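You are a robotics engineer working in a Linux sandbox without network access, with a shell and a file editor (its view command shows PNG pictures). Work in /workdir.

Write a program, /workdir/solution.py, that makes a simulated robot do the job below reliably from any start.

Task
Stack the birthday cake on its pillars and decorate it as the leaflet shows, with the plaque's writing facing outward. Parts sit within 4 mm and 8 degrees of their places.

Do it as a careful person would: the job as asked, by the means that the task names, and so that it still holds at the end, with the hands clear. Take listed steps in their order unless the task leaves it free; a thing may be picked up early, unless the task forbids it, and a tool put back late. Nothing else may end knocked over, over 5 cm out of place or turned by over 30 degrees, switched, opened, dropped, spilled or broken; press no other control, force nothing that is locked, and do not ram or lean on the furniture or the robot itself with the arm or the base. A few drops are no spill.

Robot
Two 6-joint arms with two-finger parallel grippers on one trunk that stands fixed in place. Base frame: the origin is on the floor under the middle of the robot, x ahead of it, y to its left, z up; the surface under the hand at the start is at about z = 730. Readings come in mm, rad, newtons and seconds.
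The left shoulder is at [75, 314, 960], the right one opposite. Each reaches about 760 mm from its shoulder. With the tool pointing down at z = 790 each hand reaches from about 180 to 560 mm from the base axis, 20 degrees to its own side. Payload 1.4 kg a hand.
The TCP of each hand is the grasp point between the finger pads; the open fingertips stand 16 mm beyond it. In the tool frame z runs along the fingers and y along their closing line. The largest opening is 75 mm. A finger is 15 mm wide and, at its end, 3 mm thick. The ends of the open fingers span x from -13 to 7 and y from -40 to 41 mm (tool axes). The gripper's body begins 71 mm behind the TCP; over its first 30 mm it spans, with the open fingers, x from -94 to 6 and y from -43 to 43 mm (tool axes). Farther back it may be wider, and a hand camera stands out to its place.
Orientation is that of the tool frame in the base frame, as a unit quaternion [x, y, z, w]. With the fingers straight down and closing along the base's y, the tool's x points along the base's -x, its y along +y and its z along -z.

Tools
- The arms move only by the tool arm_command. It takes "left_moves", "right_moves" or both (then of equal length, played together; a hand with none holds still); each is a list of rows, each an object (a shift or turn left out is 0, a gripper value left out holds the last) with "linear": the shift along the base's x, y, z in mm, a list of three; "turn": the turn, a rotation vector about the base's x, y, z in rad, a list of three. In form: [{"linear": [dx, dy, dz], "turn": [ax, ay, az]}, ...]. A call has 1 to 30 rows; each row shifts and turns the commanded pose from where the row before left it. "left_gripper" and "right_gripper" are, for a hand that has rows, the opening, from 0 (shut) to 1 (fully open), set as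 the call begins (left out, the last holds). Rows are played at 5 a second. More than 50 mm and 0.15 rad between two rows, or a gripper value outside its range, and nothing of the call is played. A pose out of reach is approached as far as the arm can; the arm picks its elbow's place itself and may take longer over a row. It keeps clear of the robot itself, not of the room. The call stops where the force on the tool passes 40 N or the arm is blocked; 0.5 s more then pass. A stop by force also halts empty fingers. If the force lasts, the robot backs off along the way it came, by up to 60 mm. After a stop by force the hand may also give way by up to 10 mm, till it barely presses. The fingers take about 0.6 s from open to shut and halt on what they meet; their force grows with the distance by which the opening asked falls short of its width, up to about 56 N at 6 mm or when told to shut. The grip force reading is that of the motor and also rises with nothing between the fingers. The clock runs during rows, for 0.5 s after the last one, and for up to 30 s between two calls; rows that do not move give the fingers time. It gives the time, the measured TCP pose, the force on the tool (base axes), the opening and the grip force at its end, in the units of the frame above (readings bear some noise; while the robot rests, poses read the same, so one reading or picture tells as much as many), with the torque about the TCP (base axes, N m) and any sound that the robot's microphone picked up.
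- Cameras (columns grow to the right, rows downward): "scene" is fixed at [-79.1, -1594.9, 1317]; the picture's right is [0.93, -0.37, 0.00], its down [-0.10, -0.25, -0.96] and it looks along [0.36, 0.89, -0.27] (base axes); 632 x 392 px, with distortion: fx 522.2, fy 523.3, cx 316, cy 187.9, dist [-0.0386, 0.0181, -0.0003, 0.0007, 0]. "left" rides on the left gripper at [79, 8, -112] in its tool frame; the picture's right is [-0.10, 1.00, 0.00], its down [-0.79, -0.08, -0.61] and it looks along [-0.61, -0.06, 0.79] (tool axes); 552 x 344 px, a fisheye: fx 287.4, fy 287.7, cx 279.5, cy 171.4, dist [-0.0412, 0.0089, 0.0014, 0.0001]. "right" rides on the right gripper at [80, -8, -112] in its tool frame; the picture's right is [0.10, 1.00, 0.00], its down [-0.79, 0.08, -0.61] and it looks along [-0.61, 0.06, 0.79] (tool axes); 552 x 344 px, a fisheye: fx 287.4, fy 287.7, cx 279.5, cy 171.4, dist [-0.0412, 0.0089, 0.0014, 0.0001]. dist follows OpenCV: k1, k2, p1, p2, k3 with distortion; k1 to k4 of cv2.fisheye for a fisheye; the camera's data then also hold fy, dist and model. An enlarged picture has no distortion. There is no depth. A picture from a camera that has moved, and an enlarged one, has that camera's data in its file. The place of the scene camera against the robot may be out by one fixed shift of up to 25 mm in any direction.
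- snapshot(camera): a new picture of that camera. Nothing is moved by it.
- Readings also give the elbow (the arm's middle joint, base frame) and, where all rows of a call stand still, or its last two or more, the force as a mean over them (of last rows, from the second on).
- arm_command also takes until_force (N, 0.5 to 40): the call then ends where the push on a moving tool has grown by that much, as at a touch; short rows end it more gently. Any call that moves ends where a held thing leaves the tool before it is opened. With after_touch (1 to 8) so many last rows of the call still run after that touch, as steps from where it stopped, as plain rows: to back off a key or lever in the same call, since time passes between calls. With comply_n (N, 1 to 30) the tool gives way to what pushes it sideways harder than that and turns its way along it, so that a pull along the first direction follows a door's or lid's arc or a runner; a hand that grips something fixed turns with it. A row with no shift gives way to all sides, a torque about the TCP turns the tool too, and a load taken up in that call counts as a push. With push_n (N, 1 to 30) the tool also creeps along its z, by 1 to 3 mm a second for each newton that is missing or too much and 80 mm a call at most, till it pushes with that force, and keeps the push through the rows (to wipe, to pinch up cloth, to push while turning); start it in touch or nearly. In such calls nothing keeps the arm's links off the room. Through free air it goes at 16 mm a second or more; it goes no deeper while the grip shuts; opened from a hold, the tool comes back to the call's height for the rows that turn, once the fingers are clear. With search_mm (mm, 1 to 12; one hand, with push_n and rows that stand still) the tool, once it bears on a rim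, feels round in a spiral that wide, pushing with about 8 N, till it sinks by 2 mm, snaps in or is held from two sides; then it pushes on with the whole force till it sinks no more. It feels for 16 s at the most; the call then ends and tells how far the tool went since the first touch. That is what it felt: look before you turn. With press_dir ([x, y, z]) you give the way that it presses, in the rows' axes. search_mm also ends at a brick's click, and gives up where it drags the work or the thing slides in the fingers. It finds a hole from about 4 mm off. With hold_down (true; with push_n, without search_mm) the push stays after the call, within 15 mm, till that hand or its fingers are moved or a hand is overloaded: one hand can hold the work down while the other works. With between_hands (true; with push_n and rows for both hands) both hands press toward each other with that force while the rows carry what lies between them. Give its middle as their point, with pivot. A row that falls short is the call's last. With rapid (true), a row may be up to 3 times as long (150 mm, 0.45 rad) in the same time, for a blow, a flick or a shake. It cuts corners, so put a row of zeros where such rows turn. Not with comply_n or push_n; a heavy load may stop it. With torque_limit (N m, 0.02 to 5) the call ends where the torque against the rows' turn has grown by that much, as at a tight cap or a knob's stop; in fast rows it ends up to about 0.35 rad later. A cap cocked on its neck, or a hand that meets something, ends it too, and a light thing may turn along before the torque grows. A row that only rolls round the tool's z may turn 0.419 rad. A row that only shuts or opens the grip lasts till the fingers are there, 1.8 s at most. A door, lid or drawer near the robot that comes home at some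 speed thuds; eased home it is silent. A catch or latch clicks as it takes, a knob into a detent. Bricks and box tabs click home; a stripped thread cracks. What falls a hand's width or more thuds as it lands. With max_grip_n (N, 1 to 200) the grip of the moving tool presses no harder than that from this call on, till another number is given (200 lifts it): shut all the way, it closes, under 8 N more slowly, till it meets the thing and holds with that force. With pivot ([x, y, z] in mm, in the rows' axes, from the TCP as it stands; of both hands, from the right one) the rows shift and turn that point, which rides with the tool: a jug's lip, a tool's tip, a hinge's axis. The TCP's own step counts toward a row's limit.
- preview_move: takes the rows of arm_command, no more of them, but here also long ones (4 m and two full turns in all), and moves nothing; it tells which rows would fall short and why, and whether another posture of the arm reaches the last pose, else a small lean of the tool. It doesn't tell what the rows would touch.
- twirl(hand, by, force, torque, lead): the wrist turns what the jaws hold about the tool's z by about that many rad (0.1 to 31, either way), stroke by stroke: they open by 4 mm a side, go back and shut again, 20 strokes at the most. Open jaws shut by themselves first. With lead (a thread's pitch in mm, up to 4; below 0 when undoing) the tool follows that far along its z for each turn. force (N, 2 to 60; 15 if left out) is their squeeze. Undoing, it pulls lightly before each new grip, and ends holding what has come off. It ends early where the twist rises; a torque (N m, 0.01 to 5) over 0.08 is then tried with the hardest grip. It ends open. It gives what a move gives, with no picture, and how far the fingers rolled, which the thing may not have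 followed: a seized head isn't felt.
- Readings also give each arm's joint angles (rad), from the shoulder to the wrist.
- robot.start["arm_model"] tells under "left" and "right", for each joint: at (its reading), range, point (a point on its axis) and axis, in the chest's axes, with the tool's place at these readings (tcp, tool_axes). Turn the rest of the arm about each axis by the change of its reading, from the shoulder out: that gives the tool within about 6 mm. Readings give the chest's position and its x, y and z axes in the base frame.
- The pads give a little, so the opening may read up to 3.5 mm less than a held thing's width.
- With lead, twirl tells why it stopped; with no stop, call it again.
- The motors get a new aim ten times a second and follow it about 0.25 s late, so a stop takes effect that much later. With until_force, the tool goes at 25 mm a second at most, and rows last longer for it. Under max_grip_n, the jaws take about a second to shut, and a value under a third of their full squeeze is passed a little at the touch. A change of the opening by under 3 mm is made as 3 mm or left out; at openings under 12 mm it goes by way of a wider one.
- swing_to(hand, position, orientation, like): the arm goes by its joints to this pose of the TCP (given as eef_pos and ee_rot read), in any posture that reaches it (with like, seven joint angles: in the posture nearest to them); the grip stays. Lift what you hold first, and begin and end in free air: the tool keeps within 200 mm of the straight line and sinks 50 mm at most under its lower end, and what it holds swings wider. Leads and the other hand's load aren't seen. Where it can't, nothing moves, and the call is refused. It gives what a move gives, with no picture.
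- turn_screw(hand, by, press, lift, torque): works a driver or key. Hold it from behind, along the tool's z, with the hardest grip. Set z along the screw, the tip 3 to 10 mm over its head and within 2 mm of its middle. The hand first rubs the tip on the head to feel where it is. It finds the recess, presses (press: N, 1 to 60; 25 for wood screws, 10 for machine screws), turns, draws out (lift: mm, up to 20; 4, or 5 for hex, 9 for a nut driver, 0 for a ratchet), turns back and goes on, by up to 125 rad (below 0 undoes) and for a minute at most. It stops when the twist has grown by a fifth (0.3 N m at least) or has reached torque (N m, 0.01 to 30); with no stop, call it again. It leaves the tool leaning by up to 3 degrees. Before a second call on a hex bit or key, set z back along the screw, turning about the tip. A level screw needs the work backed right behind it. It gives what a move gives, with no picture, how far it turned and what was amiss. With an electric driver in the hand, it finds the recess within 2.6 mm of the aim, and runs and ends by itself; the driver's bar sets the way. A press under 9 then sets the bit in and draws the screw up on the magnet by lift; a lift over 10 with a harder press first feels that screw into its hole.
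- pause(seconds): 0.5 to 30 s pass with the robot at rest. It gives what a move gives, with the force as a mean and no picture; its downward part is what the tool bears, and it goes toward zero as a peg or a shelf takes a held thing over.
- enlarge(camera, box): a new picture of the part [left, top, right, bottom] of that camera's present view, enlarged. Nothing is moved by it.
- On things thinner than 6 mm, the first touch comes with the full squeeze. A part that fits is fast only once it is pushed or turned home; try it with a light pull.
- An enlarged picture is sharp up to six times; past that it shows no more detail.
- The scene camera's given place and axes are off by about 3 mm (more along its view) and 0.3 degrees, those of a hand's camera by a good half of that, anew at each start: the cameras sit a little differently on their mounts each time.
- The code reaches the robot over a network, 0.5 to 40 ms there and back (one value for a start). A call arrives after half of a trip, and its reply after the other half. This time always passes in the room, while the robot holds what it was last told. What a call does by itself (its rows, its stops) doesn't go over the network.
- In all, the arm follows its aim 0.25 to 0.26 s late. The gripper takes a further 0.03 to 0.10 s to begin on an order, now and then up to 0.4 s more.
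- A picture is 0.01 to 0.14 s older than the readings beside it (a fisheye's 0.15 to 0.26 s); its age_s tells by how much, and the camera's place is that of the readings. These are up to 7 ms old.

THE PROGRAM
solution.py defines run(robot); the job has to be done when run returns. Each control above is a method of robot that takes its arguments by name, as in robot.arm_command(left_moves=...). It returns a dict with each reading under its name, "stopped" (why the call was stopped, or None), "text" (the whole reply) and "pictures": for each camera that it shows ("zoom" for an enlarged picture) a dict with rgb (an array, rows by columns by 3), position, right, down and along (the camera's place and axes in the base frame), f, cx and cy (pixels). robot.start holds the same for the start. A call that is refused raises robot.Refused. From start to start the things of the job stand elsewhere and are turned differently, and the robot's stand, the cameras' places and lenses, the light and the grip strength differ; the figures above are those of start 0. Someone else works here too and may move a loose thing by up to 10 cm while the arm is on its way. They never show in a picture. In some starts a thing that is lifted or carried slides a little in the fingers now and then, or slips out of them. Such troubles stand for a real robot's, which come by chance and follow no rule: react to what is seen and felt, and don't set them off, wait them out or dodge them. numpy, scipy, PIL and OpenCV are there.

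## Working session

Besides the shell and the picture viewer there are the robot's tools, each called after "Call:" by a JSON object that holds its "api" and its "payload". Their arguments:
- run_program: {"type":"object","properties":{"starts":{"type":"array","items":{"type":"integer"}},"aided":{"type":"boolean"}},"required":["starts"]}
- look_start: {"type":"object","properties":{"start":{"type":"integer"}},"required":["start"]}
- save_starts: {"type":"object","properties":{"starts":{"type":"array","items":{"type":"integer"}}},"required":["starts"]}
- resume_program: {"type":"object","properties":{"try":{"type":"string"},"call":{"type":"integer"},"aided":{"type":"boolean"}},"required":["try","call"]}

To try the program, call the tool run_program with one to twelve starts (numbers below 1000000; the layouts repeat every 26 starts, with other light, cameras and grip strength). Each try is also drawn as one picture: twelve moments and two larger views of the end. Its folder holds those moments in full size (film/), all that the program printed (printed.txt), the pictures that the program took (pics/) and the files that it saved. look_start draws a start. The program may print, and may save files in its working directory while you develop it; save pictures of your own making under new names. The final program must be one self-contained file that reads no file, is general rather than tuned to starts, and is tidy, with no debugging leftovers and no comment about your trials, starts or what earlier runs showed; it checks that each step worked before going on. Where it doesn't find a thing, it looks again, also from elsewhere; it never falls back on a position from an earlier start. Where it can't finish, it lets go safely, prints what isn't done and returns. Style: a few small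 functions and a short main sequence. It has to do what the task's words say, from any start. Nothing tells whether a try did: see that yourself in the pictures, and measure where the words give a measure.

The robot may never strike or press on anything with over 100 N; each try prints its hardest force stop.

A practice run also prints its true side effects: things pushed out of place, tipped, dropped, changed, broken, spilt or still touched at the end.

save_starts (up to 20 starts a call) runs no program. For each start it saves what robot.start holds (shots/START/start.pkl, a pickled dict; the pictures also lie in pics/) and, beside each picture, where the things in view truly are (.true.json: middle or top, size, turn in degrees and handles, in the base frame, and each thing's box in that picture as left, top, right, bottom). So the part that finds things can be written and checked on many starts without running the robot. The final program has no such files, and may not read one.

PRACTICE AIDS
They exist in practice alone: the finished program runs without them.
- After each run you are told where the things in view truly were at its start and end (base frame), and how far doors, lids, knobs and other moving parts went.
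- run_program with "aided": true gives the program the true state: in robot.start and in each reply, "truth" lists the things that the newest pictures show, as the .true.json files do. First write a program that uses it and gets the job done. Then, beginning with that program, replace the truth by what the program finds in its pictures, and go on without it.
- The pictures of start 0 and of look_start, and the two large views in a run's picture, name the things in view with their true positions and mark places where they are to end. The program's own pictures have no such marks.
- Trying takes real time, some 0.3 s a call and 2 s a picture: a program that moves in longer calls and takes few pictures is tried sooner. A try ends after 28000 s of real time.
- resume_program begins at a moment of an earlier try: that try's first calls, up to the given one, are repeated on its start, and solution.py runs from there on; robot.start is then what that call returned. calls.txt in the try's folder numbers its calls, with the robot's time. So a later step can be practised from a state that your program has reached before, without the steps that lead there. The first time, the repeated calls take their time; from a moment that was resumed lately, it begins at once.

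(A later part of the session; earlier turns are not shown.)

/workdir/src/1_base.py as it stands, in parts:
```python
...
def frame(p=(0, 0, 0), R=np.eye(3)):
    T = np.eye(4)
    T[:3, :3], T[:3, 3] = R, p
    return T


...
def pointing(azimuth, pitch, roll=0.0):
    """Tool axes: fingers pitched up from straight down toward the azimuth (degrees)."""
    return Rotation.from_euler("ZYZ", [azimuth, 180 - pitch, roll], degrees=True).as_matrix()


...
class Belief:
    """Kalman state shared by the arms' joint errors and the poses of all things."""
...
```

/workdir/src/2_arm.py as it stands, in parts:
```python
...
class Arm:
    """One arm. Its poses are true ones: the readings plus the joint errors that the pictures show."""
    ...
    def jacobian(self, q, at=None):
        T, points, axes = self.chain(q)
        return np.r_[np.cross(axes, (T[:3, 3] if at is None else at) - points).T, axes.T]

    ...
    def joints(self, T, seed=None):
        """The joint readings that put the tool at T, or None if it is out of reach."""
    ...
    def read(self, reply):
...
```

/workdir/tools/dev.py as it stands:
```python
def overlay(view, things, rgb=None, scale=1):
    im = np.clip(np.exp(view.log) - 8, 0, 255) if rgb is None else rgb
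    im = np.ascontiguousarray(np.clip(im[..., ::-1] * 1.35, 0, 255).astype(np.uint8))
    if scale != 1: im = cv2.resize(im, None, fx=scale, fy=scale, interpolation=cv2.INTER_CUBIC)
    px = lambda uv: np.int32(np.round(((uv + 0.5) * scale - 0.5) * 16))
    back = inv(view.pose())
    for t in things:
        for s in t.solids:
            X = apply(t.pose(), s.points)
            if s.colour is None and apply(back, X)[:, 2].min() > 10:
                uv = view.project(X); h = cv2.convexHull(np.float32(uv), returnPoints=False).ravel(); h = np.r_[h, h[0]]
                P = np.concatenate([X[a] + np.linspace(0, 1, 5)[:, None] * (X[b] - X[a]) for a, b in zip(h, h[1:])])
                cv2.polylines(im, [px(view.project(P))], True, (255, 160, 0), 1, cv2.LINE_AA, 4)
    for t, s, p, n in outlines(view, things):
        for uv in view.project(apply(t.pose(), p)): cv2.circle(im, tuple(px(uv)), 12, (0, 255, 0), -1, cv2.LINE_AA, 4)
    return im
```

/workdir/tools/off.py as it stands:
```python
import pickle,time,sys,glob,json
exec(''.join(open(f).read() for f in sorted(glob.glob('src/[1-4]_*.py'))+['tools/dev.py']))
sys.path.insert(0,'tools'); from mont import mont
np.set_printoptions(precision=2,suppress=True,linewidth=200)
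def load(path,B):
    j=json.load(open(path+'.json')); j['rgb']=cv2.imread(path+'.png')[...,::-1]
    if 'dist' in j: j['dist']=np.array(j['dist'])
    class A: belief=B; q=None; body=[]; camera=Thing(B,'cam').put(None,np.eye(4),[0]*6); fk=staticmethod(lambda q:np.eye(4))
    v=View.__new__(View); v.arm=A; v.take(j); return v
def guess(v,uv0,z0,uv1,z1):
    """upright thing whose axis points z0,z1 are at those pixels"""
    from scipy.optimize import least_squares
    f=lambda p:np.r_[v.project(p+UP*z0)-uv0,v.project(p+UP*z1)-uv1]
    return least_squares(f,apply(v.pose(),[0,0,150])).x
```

View /workdir/view/t.png

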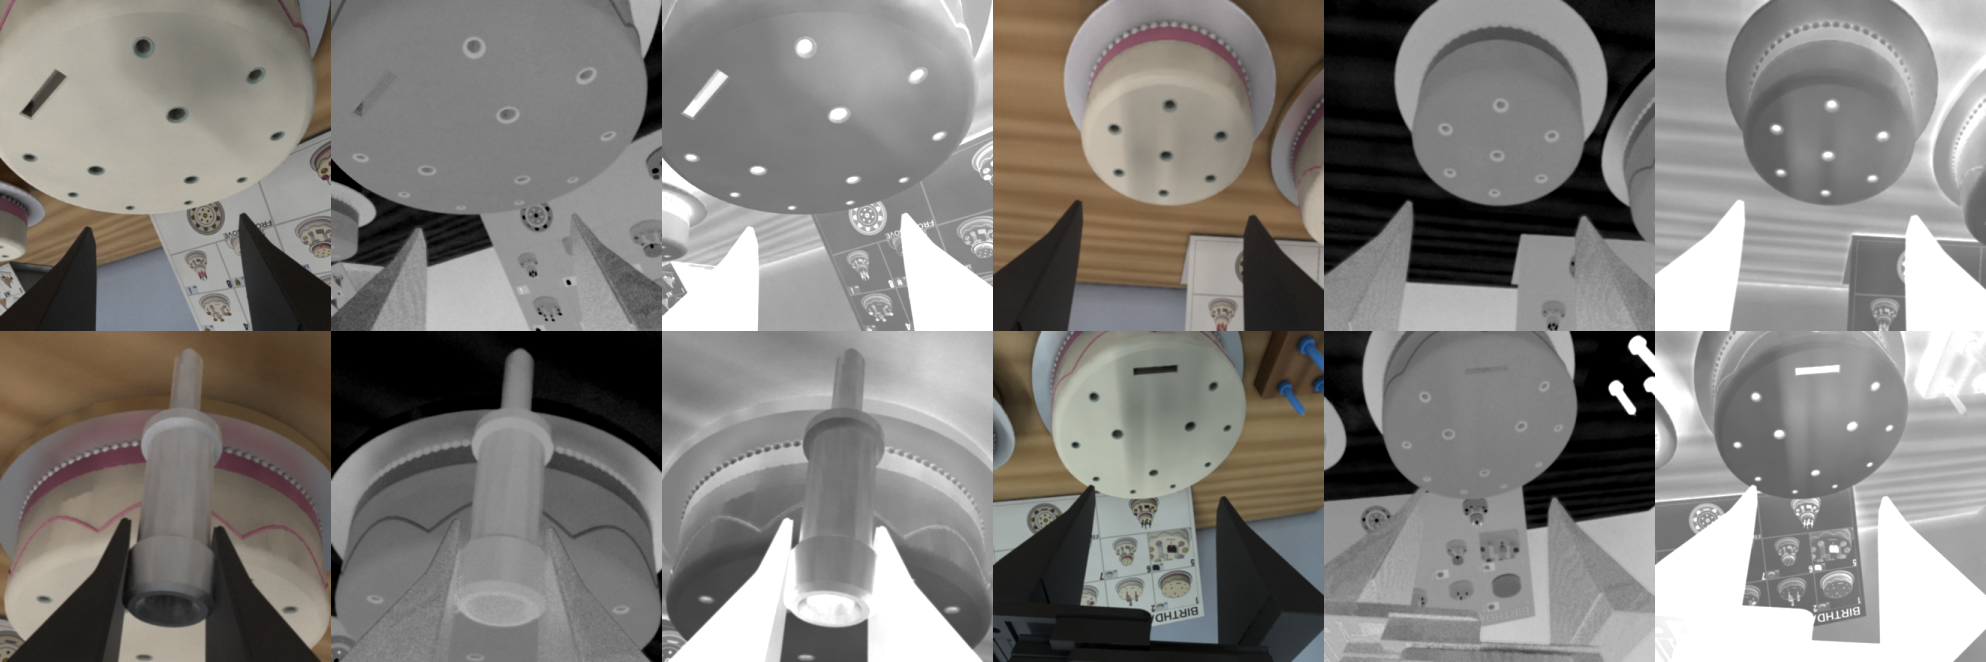

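```bash
cd /workdir && cat > /tmp/kp.py <<'EOF'
exec(open('tools/off.py').read())
for st in (4,9):
    start=pickle.load(open(f'shots/{st}/start.pkl','rb'))
    class Fake:
        def swing_to(s,**k): return start
    R=Fake(); R.start=start; B=Belief()
    L=pickle.load(open(f'runs/011_start{st}/log.pkl','rb'))
    for side,sg in(('left',1),('right',-1)):
        a=Arm(R,side,B); q0=a.joints(frame([540,sg*220,900],pointing(-sg*10,25))); X=[];Y=[]
        for s,tag,o,q,q2,p,f,m in L:
            if s==side and tag[:2] in('up','dn'):
                J=a.jacobian(q0+q/1000); Y.append(-J.T@np.r_[np.array(f)/1000,m]); X.append((o-q2)/1000)
        X,Y=np.array(X),np.array(Y); print(st,side,np.array([np.polyfit(X[:,j],Y[:,j],1) for j in range(6)]).T.round(2).tolist())
EOF
python3 /tmp/kp.py
```

```text
4 left [[15.21, -12.56, 52.31, -43.28, -3.2, 3.1], [0.01, -0.09, 0.16, -0.06, -0.0, 0.01]]
4 right [[14.8, -12.62, 51.39, -42.76, -2.59, 2.98], [0.02, -0.11, 0.2, -0.03, -0.0, 0.01]]
9 left [[16.71, -11.95, 49.41, -43.25, -2.4, 2.72], [0.02, -0.1, 0.19, -0.05, -0.0, 0.0]]
9 right [[17.54, -11.89, 47.21, -40.19, -3.13, 3.71], [0.04, -0.15, 0.09, -0.06, -0.01, 0.0]]
```

```bash
cd /workdir && python3 - <<'EOF'
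s=open('/tmp/kp.py').read()
a=s.index('                J=a.jac')
s=s[:a]+'''                J=a.jacobian(q0+q/1000)[:3]/1000; Y.append(-np.array(f)); X.append(np.linalg.pinv(J.T)*(o-q2)/1000)
        X,Y=np.concatenate(X),np.concatenate(Y); k=np.linalg.lstsq(X,Y,rcond=None)[0]; print(st,side,k,np.std(X@k-Y),np.std(Y))
        for kp in ([80,80,80,10,10,10],[80,80,80,40,10,10],[80,80,80,5,5,5]): print('   ',kp,np.std(X@kp-Y).round(2),end='')
        print()
'''
open('/tmp/kp.py','w').write(s)
EOF
python3 /tmp/kp.py; grep -h "move" runs/006_start8/printed.txt | cut -c1-210 | sed -n '1,24p'
```

```text
4 left [  4.17   8.28  90.03   7.12 -64.22 -87.87] 0.8937250095411753 1.9230402022888233
    [80, 80, 80, 10, 10, 10] 2.93    [80, 80, 80, 40, 10, 10] 2.56    [80, 80, 80, 5, 5, 5] 3.01
4 right [  22.52    6.93   79.85   -0.15  -29.01 -115.53] 0.9146493873696716 1.8868742381020145
    [80, 80, 80, 10, 10, 10] 2.8    [80, 80, 80, 40, 10, 10] 2.43    [80, 80, 80, 5, 5, 5] 2.88
9 left [21.32  9.39 82.7   7.53  3.92 25.62] 1.001296958047051 1.9537285917948293
    [80, 80, 80, 10, 10, 10] 3.05    [80, 80, 80, 40, 10, 10] 2.68    [80, 80, 80, 5, 5, 5] 3.12
9 right [  32.31    8.45   90.27   12.95   -7.28 -136.59] 0.8100406118223397 1.9142788397711399
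    [80, 80, 80, 10, 10, 10] 2.98    [80, 80, 80, 40, 10, 10] 2.53    [80, 80, 80, 5, 5, 5] 3.07
move 1.6 right [264.9, -52.2, 980.9] [-0.008, 1.0, 0.007, -0.004] F [0.4, 0.6, -0.6] w 0.0 39.4 q [0.778, 0.302, 0.0, 1.473, 1.361, 1.557, 0.763] None ["right joints allow a turn about the tool's z of: [1.222, 
move 4.2 right [395.2, -19.6, 815.9] [-0.352, 0.908, 0.092, 0.207] F [-5.8, -0.6, 6.2] w 0.0 39.3 q [0.684, 0.546, 0.0, 1.827, 0.311, 1.525, -0.045] None ["right joints allow a turn about the tool's z of: [2.09
move 6.1 right [392.4, -13.8, 815.2] [-0.357, 0.904, 0.102, 0.211] F [-0.9, -1.8, 1.2] w 0.0 0.0 q [0.691, 0.546, 0.0, 1.836, 0.291, 1.508, -0.047] stopped in row 5 (right hand): the force on the tool changed b
move 6.9 right [392.1, -14.0, 815.2] [-0.358, 0.904, 0.103, 0.209] F [-1.4, 0.7, -0.3] w 0.0 0.1 q [0.691, 0.546, 0.0, 1.836, 0.293, 1.508, -0.047] None ["right joints allow a turn about the tool's z of: [2.094
move 7.9 right [393.1, -15.4, 818.9] [-0.357, 0.906, 0.101, 0.203] F [-4.0, -1.4, 0.1] w 0.0 0.0 q [0.686, 0.548, 0.0, 1.813, 0.328, 1.503, -0.049] None ["right joints allow a turn about the tool's z of: [2.094
move 8.8 right [394.8, -16.4, 819.0] [-0.358, 0.909, 0.105, 0.188] F [-5.0, -2.5, 2.2] w 0.0 0.0 q [0.675, 0.567, 0.0, 1.772, 0.377, 1.485, -0.054] None ["right joints allow a turn about the tool's z of: [2.094
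move 9.7 right [397.6, -17.6, 819.1] [-0.359, 0.911, 0.107, 0.174] F [-7.1, -2.5, 2.9] w 0.0 0.1 q [0.663, 0.588, 0.0, 1.73, 0.424, 1.466, -0.065] None ["right joints allow a turn about the tool's z of: [2.094,
move 10.7 right [400.9, -18.6, 819.1] [-0.359, 0.912, 0.11, 0.162] F [-7.7, -4.6, 5.3] w 0.0 0.2 q [0.653, 0.611, 0.0, 1.688, 0.466, 1.45, -0.077] None ["right joints allow a turn about the tool's z of: [2.094,
move 11.6 right [404.7, -19.6, 819.3] [-0.36, 0.914, 0.112, 0.148] F [-9.8, -4.1, 5.9] w 0.0 0.2 q [0.641, 0.639, 0.0, 1.635, 0.517, 1.435, -0.086] None ["right joints allow a turn about the tool's z of: [2.269
move 12.5 right [408.5, -20.7, 819.1] [-0.36, 0.916, 0.114, 0.138] F [-9.9, -3.6, 5.9] w 0.0 0.1 q [0.63, 0.663, 0.0, 1.593, 0.557, 1.422, -0.096] None ["right joints allow a turn about the tool's z of: [2.269,
move 13.5 right [411.7, -21.4, 819.0] [-0.359, 0.918, 0.116, 0.124] F [-11.4, -4.0, 6.9] w 0.0 0.1 q [0.62, 0.693, 0.0, 1.538, 0.609, 1.408, -0.103] None ["right joints allow a turn about the tool's z of: [2.26
move 14.4 right [414.5, -22.4, 819.2] [-0.359, 0.919, 0.117, 0.111] F [-12.2, -4.7, 7.7] w 0.0 0.1 q [0.611, 0.721, 0.0, 1.487, 0.656, 1.396, -0.11] None ["right joints allow a turn about the tool's z of: [2.26
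move 16.0 right [444.1, -13.0, 906.9] [-0.359, 0.904, 0.107, 0.205] F [-0.1, 0.1, -0.2] w 0.0 0.2 q [0.616, 0.578, 0.0, 1.389, 0.717, 1.463, -0.115] None ["right joints allow a turn about the tool's z of: [2.26
```

```bash
cd /workdir && ls -la . src tools && cat build.sh && wc -l src/*.py && cat src/1_base.py
```

```text
.:
total 76
drwxr-xr-x  9 agent agent  4096 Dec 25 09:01 .
drwxr-xr-x 22 root  root   4096 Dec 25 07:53 ..
-rwxr-xr-x  1 agent agent   111 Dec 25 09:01 build.sh
drwxr-xr-x  2 agent agent  4096 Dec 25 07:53 pics
drwxr-xr-x 14 agent agent  4096 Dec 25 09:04 runs
drwxr-xr-x 28 agent agent  4096 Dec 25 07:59 shots
-rw-r--r--  1 agent agent 29377 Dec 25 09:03 solution.py
drwxr-xr-x  3 agent agent  4096 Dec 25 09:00 src
drwxr-xr-x  3 agent agent  4096 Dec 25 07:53 start0
drwxr-xr-x  2 agent agent  4096 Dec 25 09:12 tools
drwxr-xr-x  2 agent agent  4096 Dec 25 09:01 view

src:
total 48
drwxr-xr-x 3 agent agent  4096 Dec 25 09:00 .
drwxr-xr-x 9 agent agent  4096 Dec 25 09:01 ..
-rw-r--r-- 1 agent agent  5239 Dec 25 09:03 1_base.py
-rw-r--r-- 1 agent agent  8981 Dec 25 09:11 2_arm.py
-rw-r--r-- 1 agent agent 10642 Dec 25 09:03 3_vision.py
-rw-r--r-- 1 agent agent  1861 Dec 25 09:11 4_models.py
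drwxr-xr-x 2 agent agent  4096 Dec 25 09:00 old

tools:
total 64
drwxr-xr-x 2 agent agent 4096 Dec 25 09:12 .
drwxr-xr-x 9 agent agent 4096 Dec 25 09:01 ..
-rw-r--r-- 1 agent agent 2589 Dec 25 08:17 ba.py
-rw-r--r-- 1 agent agent 2237 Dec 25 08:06 base.py
-rw-r--r-- 1 agent agent 1072 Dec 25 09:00 dev.py
-rw-r--r-- 1 agent agent 2392 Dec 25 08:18 errm.py
-rw-r--r-- 1 agent agent  618 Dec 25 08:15 hy.py
-rw-r--r-- 1 agent agent 1797 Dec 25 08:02 kin.py
-rwxr-xr-x 1 agent agent   77 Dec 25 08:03 last.sh
-rw-r--r-- 1 agent agent  806 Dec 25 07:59 mont.py
-rw-r--r-- 1 agent agent  829 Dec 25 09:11 off.py
-rw-r--r-- 1 agent agent 1010 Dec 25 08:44 plot.py
-rw-r--r-- 1 agent agent 2552 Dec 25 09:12 shape.py
-rw-r--r-- 1 agent agent 1661 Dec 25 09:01 t_cake.py
-rw-r--r-- 1 agent agent  804 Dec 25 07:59 tab.py
-rw-r--r-- 1 agent agent 2983 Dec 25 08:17 vis.py
#!/bin/bash
# build.sh [extra files]: joins the sources into solution.py
cat src/[1-9]_*.py "$@" > solution.py
  150 src/1_base.py
  184 src/2_arm.py
  193 src/3_vision.py
   46 src/4_models.py
  573 total
import itertools

import cv2
import numpy as np
from scipy import ndimage
from scipy.spatial import ConvexHull
from scipy.spatial.transform import Rotation

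UP = np.array([0.0, 0.0, 1.0])
inv, norm = np.linalg.inv, np.linalg.norm


class Trouble(Exception):
    """A step did not work."""


# ---------------------------------------------------------------- geometry

def rot(vector):
    return cv2.Rodrigues(np.asarray(vector, float))[0]


def rotvec(R):
    return Rotation.from_matrix(R).as_rotvec()


def frame(p=(0, 0, 0), R=np.eye(3)):
    T = np.eye(4)
    T[:3, :3], T[:3, 3] = R, p
    return T


def apply(T, X):
    return np.asarray(X, float) @ T[:3, :3].T + T[:3, 3]


def polar(radius, degrees, z=0.0):
    return np.array([radius * np.cos(np.radians(degrees)), radius * np.sin(np.radians(degrees)), z])


def pointing(azimuth, pitch, roll=0.0):
    """Tool axes: fingers pitched up from straight down toward the azimuth (degrees)."""
    return Rotation.from_euler("ZYZ", [azimuth, 180 - pitch, roll], degrees=True).as_matrix()


def raised(T, height):
    return frame(UP * height) @ T


def between(A, B, s):
    return frame(A[:3, 3] + s * (B[:3, 3] - A[:3, 3]), rot(s * rotvec(B[:3, :3] @ A[:3, :3].T)) @ A[:3, :3])


def difference(A, B):
    """Shift and turn that take pose B to pose A."""
    return np.r_[A[:3, 3] - B[:3, 3], rotvec(A[:3, :3] @ B[:3, :3].T)]


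class Belief:
    """Kalman state shared by the arms' joint errors and the poses of all things."""

    def __init__(self):
        self.x, self.P = np.zeros(0), np.zeros((0, 0))

    def add(self, sigma):
        index = len(self.x) + np.arange(len(sigma))
        self.x, self.P = np.pad(self.x, (0, len(sigma))), np.pad(self.P, (0, len(sigma)))
        self.reset(index, sigma)
        return index

    def reset(self, index, sigma):
        self.x[index], self.P[index], self.P[:, index] = 0, 0, 0
        self.loosen(index, sigma)

    def loosen(self, index, sigma, keep=np.ones(6)):
        self.x[index] *= keep
        self.P[index] *= keep[:, None]
        self.P[:, index] *= keep
        self.P[index, index] += np.square(sigma)

    def update(self, prior, H, residual, weight):
        """One pass of an iterated update; `prior` is the state before the first pass."""
        x, P = prior
        self.P = np.linalg.solve(np.eye(len(x)) + P @ (H.T * weight) @ H, P)
        self.x = x + self.P @ (H.T @ (weight * (residual + H @ (self.x - x))))


class Solid:
    """A convex piece of a thing. Its colour tells its outline in a picture, true to `sigma` mm."""

    def __init__(self, points, colour=None, sigma=0.3, mark=False):
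        self.points, self.colour, self.sigma, self.mark = np.asarray(points, float), colour, sigma, mark
        self.centre = self.points.mean(0)
        self.radius = norm(self.points - self.centre, axis=1).max()
        self.planes = None
        if np.ptp(self.points, axis=0).min() > 0:
            self.planes = np.unique(ConvexHull(self.points).equations.round(4), axis=0)

    def distance(self, X):
        return (X @ self.planes[:, :3].T + self.planes[:, 3]).max(-1)

    def hides(self, eye, X, margin):
        """Which sight lines from the eye to the points X pass through this solid?"""
        length = norm(X - eye, axis=1)
        start = self.planes[:, :3] @ eye + self.planes[:, 3] - margin
        slope = (X - eye) @ self.planes[:, :3].T / length[:, None] + 1e-12
        enter = np.where(slope < 0, -start / slope, 0).max(1)
        leave = np.where(slope > 0, -start / slope, np.inf).min(1)
        return (enter < leave) & (leave > 0) & (enter < length - 4 * margin)


def lathe(profile, centre=(0, 0, 0)):
    """Points of a round body from (height, radius) pairs."""
    angles = np.linspace(0, 360, 20 + int(max(r for _, r in profile) / 2), endpoint=False)
    rings = [ring for a, b in zip(profile, profile[1:]) for ring in np.linspace(a, b, int(abs(a[0] - b[0]) / 20) + 2)[1:]]
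    return np.array([polar(r, a, z) + centre for z, r in profile[:1] + rings for a in angles])


def box(x, y, z):
    return np.array(list(itertools.product(x, y, z)), float)


class Thing:
    """A rigid body whose pose on its parent (a thing, an arm or the room) is part of the belief."""

    def __init__(self, belief, name, solids=()):
        self.belief, self.name, self.solids = belief, name, list(solids)
        self.index = belief.add([0] * 6)
        self.parent, self.base = None, np.eye(4)

    def put(self, parent, base, sigma):
        self.parent, self.base = parent, base
        self.belief.reset(self.index, sigma)
        return self

    def local(self):
        x = self.belief.x[self.index]
        return self.base @ frame(x[:3], rot(x[3:]))

    def pose(self):
        return self.parent.pose() @ self.local() if self.parent else self.local()

    def twists(self):
        """How each state moves the body: velocity at the base origin above, spin below."""
        J = self.parent.twists() if self.parent else np.zeros((6, len(self.belief.x)))
        T = self.pose()
        axes = (T @ inv(self.local()) @ self.base)[:3, :3]
        J[:3, self.index[:3]], J[3:, self.index[3:]] = axes, axes
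        J[:3, self.index[3:]] = np.cross(T[:3, 3], axes.T).T
        return J
```

```bash
cd /workdir && cat src/2_arm.py
```

```text
# ---------------------------------------------------------------- arms

def finger(side):
    tip, knee = box([-9, 4], [0, 3], [16.5]), box([-35], [0, 14], [-25])
    pieces = [np.r_[tip, knee, box([-35, 7], [0, 27], [-55])], np.r_[knee, box([-94, 7], [0, 27], [-55, -71])]]
    return [Solid(piece * [1, side, 1]) for piece in pieces]


def palm():
    return [Solid(box([-94, 6], [-45, 45], [-60, -101])), Solid(lathe([(-101, 34), (-275, 36)], (-44, 0, 0)))]


def camera_on_stalk():
    return [Solid(np.r_[box([-10], [-10, 10], [-122, -145]), box([72, 108], [-25, 25], [-113, -147])])]


class Arm:
    """One arm. Its poses are true ones: the readings plus the joint errors that the pictures show."""

    DRIFT = np.array([4, 4, 5, 7, 7, 8]) / 1000
    NOISE = np.array([1.5, 3.5, 6, 3.5, 3, 3]) / 1000
    USED = [0, 1, 3, 4, 5, 6]

    def __init__(self, robot, side, belief):
        self.robot, self.side, self.belief = robot, side, belief
        model, chest = robot.start["arm_model"][side], np.array(robot.start["chest position"])
        self.zero, self.range, self.points, self.axes = (np.array(model[key])[self.USED]
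                                                         for key in ("at", "range", "point", "axis"))
        self.points, self.axes = self.points + chest, self.axes / norm(self.axes, axis=1)[:, None]
        self.rest = frame(model["tcp"] + chest, Rotation.from_matrix(np.array(model["tool_axes"]).T).as_matrix())
        self.offset, self.drift = belief.add([0.025] * 6), belief.add(self.DRIFT)
        self.camera = Thing(belief, "camera", camera_on_stalk()).put(self, np.eye(4), [1.2] * 3 + [0.002] * 3)
        self.body = [Thing(belief, "hand", solids).put(self, np.eye(4), [0] * 6)
                     for solids in (finger(1), finger(-1), palm())]
        self.sag, self.play = np.zeros(6), np.array([9, 25, 17, 17, 14, 16]) / 1000
        self.q, self.held = self.zero, None
        self.read(robot.start)
        self.synchronise()

    def chain(self, q):
        R, t, points, axes = np.eye(3), np.zeros(3), [], []
        for point, axis, angle in zip(self.points, self.axes, q - self.zero):
            points.append(R @ point + t)
            axes.append(R @ axis)
            turn = rot(axis * angle)
            t, R = t + R @ (point - turn @ point), R @ turn
        return frame(t, R) @ self.rest, np.array(points), np.array(axes)

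    def fk(self, q):
        return self.chain(q)[0]

    def jacobian(self, q, at=None):
        T, points, axes = self.chain(q)
        return np.r_[np.cross(axes, (T[:3, 3] if at is None else at) - points).T, axes.T]

    def error(self):
        return self.belief.x[self.offset] + self.belief.x[self.drift]

    def pose(self):
        return self.fk(self.q + self.error())

    def twists(self):
        J = np.zeros((6, len(self.belief.x)))
        J[:, self.offset] = J[:, self.drift] = self.jacobian(self.q + self.error(), np.zeros(3))
        return J

    def joints(self, T, seed=None):
        """The joint readings that put the tool at T, or None if it is out of reach."""
        weight, error = np.array([1, 1, 1, 200, 200, 200]), self.error()
        q = self.q if seed is None else seed
        for _ in range(25):
            miss = weight * difference(T, self.fk(q + error))
            if norm(miss) < 0.05:
                return q if np.all((q > self.range[:, 0] + 0.06) & (q < self.range[:, 1] - 0.06)) else None
            J = weight[:, None] * self.jacobian(q + error)
            step = np.linalg.solve(J.T @ J + 10 * np.eye(6), J.T @ miss)
            q = q + step * min(1, 0.4 / np.abs(step).max())
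            q[2] = max(q[2], 0.45)
        return None

    def read(self, reply):
        get = lambda key: np.array(reply[f"{self.side}_{key}"])
        q, weight = get("joint angles")[self.USED], np.array([4, 4, 4, 700, 700, 700])
        miss = difference(frame(get("eef_pos"), Rotation.from_quat(get("ee_rot")).as_matrix()), self.fk(q))
        J = weight[:, None] * self.jacobian(q)
        q = q + np.linalg.solve(J.T @ J + 1e6 * np.eye(6), J.T @ (weight * miss))
        keep = np.exp(-np.abs(q - self.q) / 0.2)
        self.belief.loosen(self.drift, self.DRIFT * np.sqrt(1 - keep ** 2), keep)
        self.q, self.width, self.force = q, float(get("gripper_width")), get("wrist_force")
        self.body[0].base, self.body[1].base = frame([0, self.width / 2, 0]), frame([0, -self.width / 2, 0])

    def azimuth(self, point):
        """The direction from this arm's base to the point, in degrees."""
        return np.degrees(np.arctan2(*(point[:2] - self.points[0, :2])[::-1]))

    def synchronise(self):
        """Make the commanded pose the present one."""
        self.command, T = self.q, self.fk(self.q)
        self.read(self.robot.swing_to(hand=self.side, position=T[:3, 3].tolist(),
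                                      orientation=Rotation.from_matrix(T[:3, :3]).as_quat().tolist()))

    def send(self, commands, **options):
        rows, last = [], self.fk(self.command)
        for T in map(self.fk, commands):
            step, last = difference(T, last), T
            n = int(max(norm(step[:3]) / 49, norm(step[3:]) / 0.145)) + 1
            rows += [{"linear": (step[:3] / n).tolist(), "turn": (step[3:] / n).tolist()}] * n
        self.command = commands[-1]
        for start in range(0, len(rows), 30):
            reply = self.robot.arm_command(**{f"{self.side}_moves": rows[start:start + 30]}, **options)
            self.read(reply)
            if reply["stopped"] or "out of reach" in reply["text"]:
                self.synchronise()
                raise Trouble(f"the {self.side} arm was stopped ({reply['stopped'] or 'out of reach'})")

    def follow(self, path, learn=True):
        """Lead the joints through a path, each one ahead by its friction's dead band, which is learnt."""
        commands, last, lag, start = [], self.q, self.command - self.q, self.q
        for q in path:
            way = np.sign(q - last) * (np.abs(q - last) > 3e-4)
            wanted = self.sag + way * self.play
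            new = np.where(way * (wanted - lag) > 0, wanted, lag)
            if np.abs(new - lag).max() > 0.01:
                commands.append(last + lag + 0.8 * (new - lag))
            commands.append(q + new)
            last, lag = q, new
        self.send(commands + commands[-1:] * 2)
        if learn:
            surprise = np.clip(self.command - self.q - self.sag - way * self.play, -0.012, 0.012)
            pulled = (way * (self.q - start) > 0.002) | (way * surprise > 0)
            self.sag = self.sag + 0.2 * surprise * pulled
            self.play = self.play + 0.12 * way * surprise * pulled

    def line(self, poses, step):
        """Joint readings along straight lines through the poses, or None if that is out of reach."""
        path, T, q = [], self.pose(), self.q
        for goal in poses:
            gap = difference(goal, T)
            n = int(max(norm(gap[:3]) / step, norm(gap[3:]) / 0.12)) + 1
            for s in np.arange(1, n + 1) / n:
                q = self.joints(between(T, goal, s), q)
                if q is None:
                    return None
                path.append(q)
            T = goal
        return path

    def move(self, *poses, step=35.0, learn=True):
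        path = self.line(poses, step)
        if path is None:
            raise Trouble(f"the {self.side} arm cannot reach")
        if len(path) > 1:
            path.insert(-1, 0.25 * path[-2] + 0.75 * path[-1])
        self.follow(path, learn)

    def nudge(self, goal, point, weight=(1, 1, 0.5, 40, 40, 15), learn=True):
        """One fine step toward the goal, by those joints that gain more than their scatter costs.

        `point` (tool frame) is the spot that counts. Returns False if no step would help.
        """
        T = self.pose()
        miss = weight * difference(goal @ frame(point), T @ frame(point))
        J = np.array(weight)[:, None] * self.jacobian(self.q + self.error(), apply(T, point))
        side, best = np.sign(self.command - self.q - self.sag), (miss @ miss, np.zeros(6))
        for used in itertools.product([0, 1], repeat=6):
            step = np.linalg.solve((J * used).T @ (J * used) + 60 * np.eye(6), (J * used).T @ miss)
            scatter = used * self.NOISE * np.where(step * side < 0, 1.2, 0.8) * norm(J, axis=0)
            cost = norm(J @ step - miss) ** 2 + scatter @ scatter
            if cost < best[0] - 1e-6:
                best = cost, step
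        if best[1].any():
            n = int(norm(miss[:3]) / 3) + 1
            self.follow([self.q + best[1] * k / n for k in range(1, n + 1)], learn)
        return best[1].any()

    def settle(self, goal, point=(0, 0, 0), tries=4, **options):
        for _ in range(tries):
            if not self.nudge(goal, point, **options):
                return

    def grip(self, width, force=200):
        self.send([self.command] * 4, **{f"{self.side}_gripper": min(width / 75, 1.0)}, max_grip_n=force)
```

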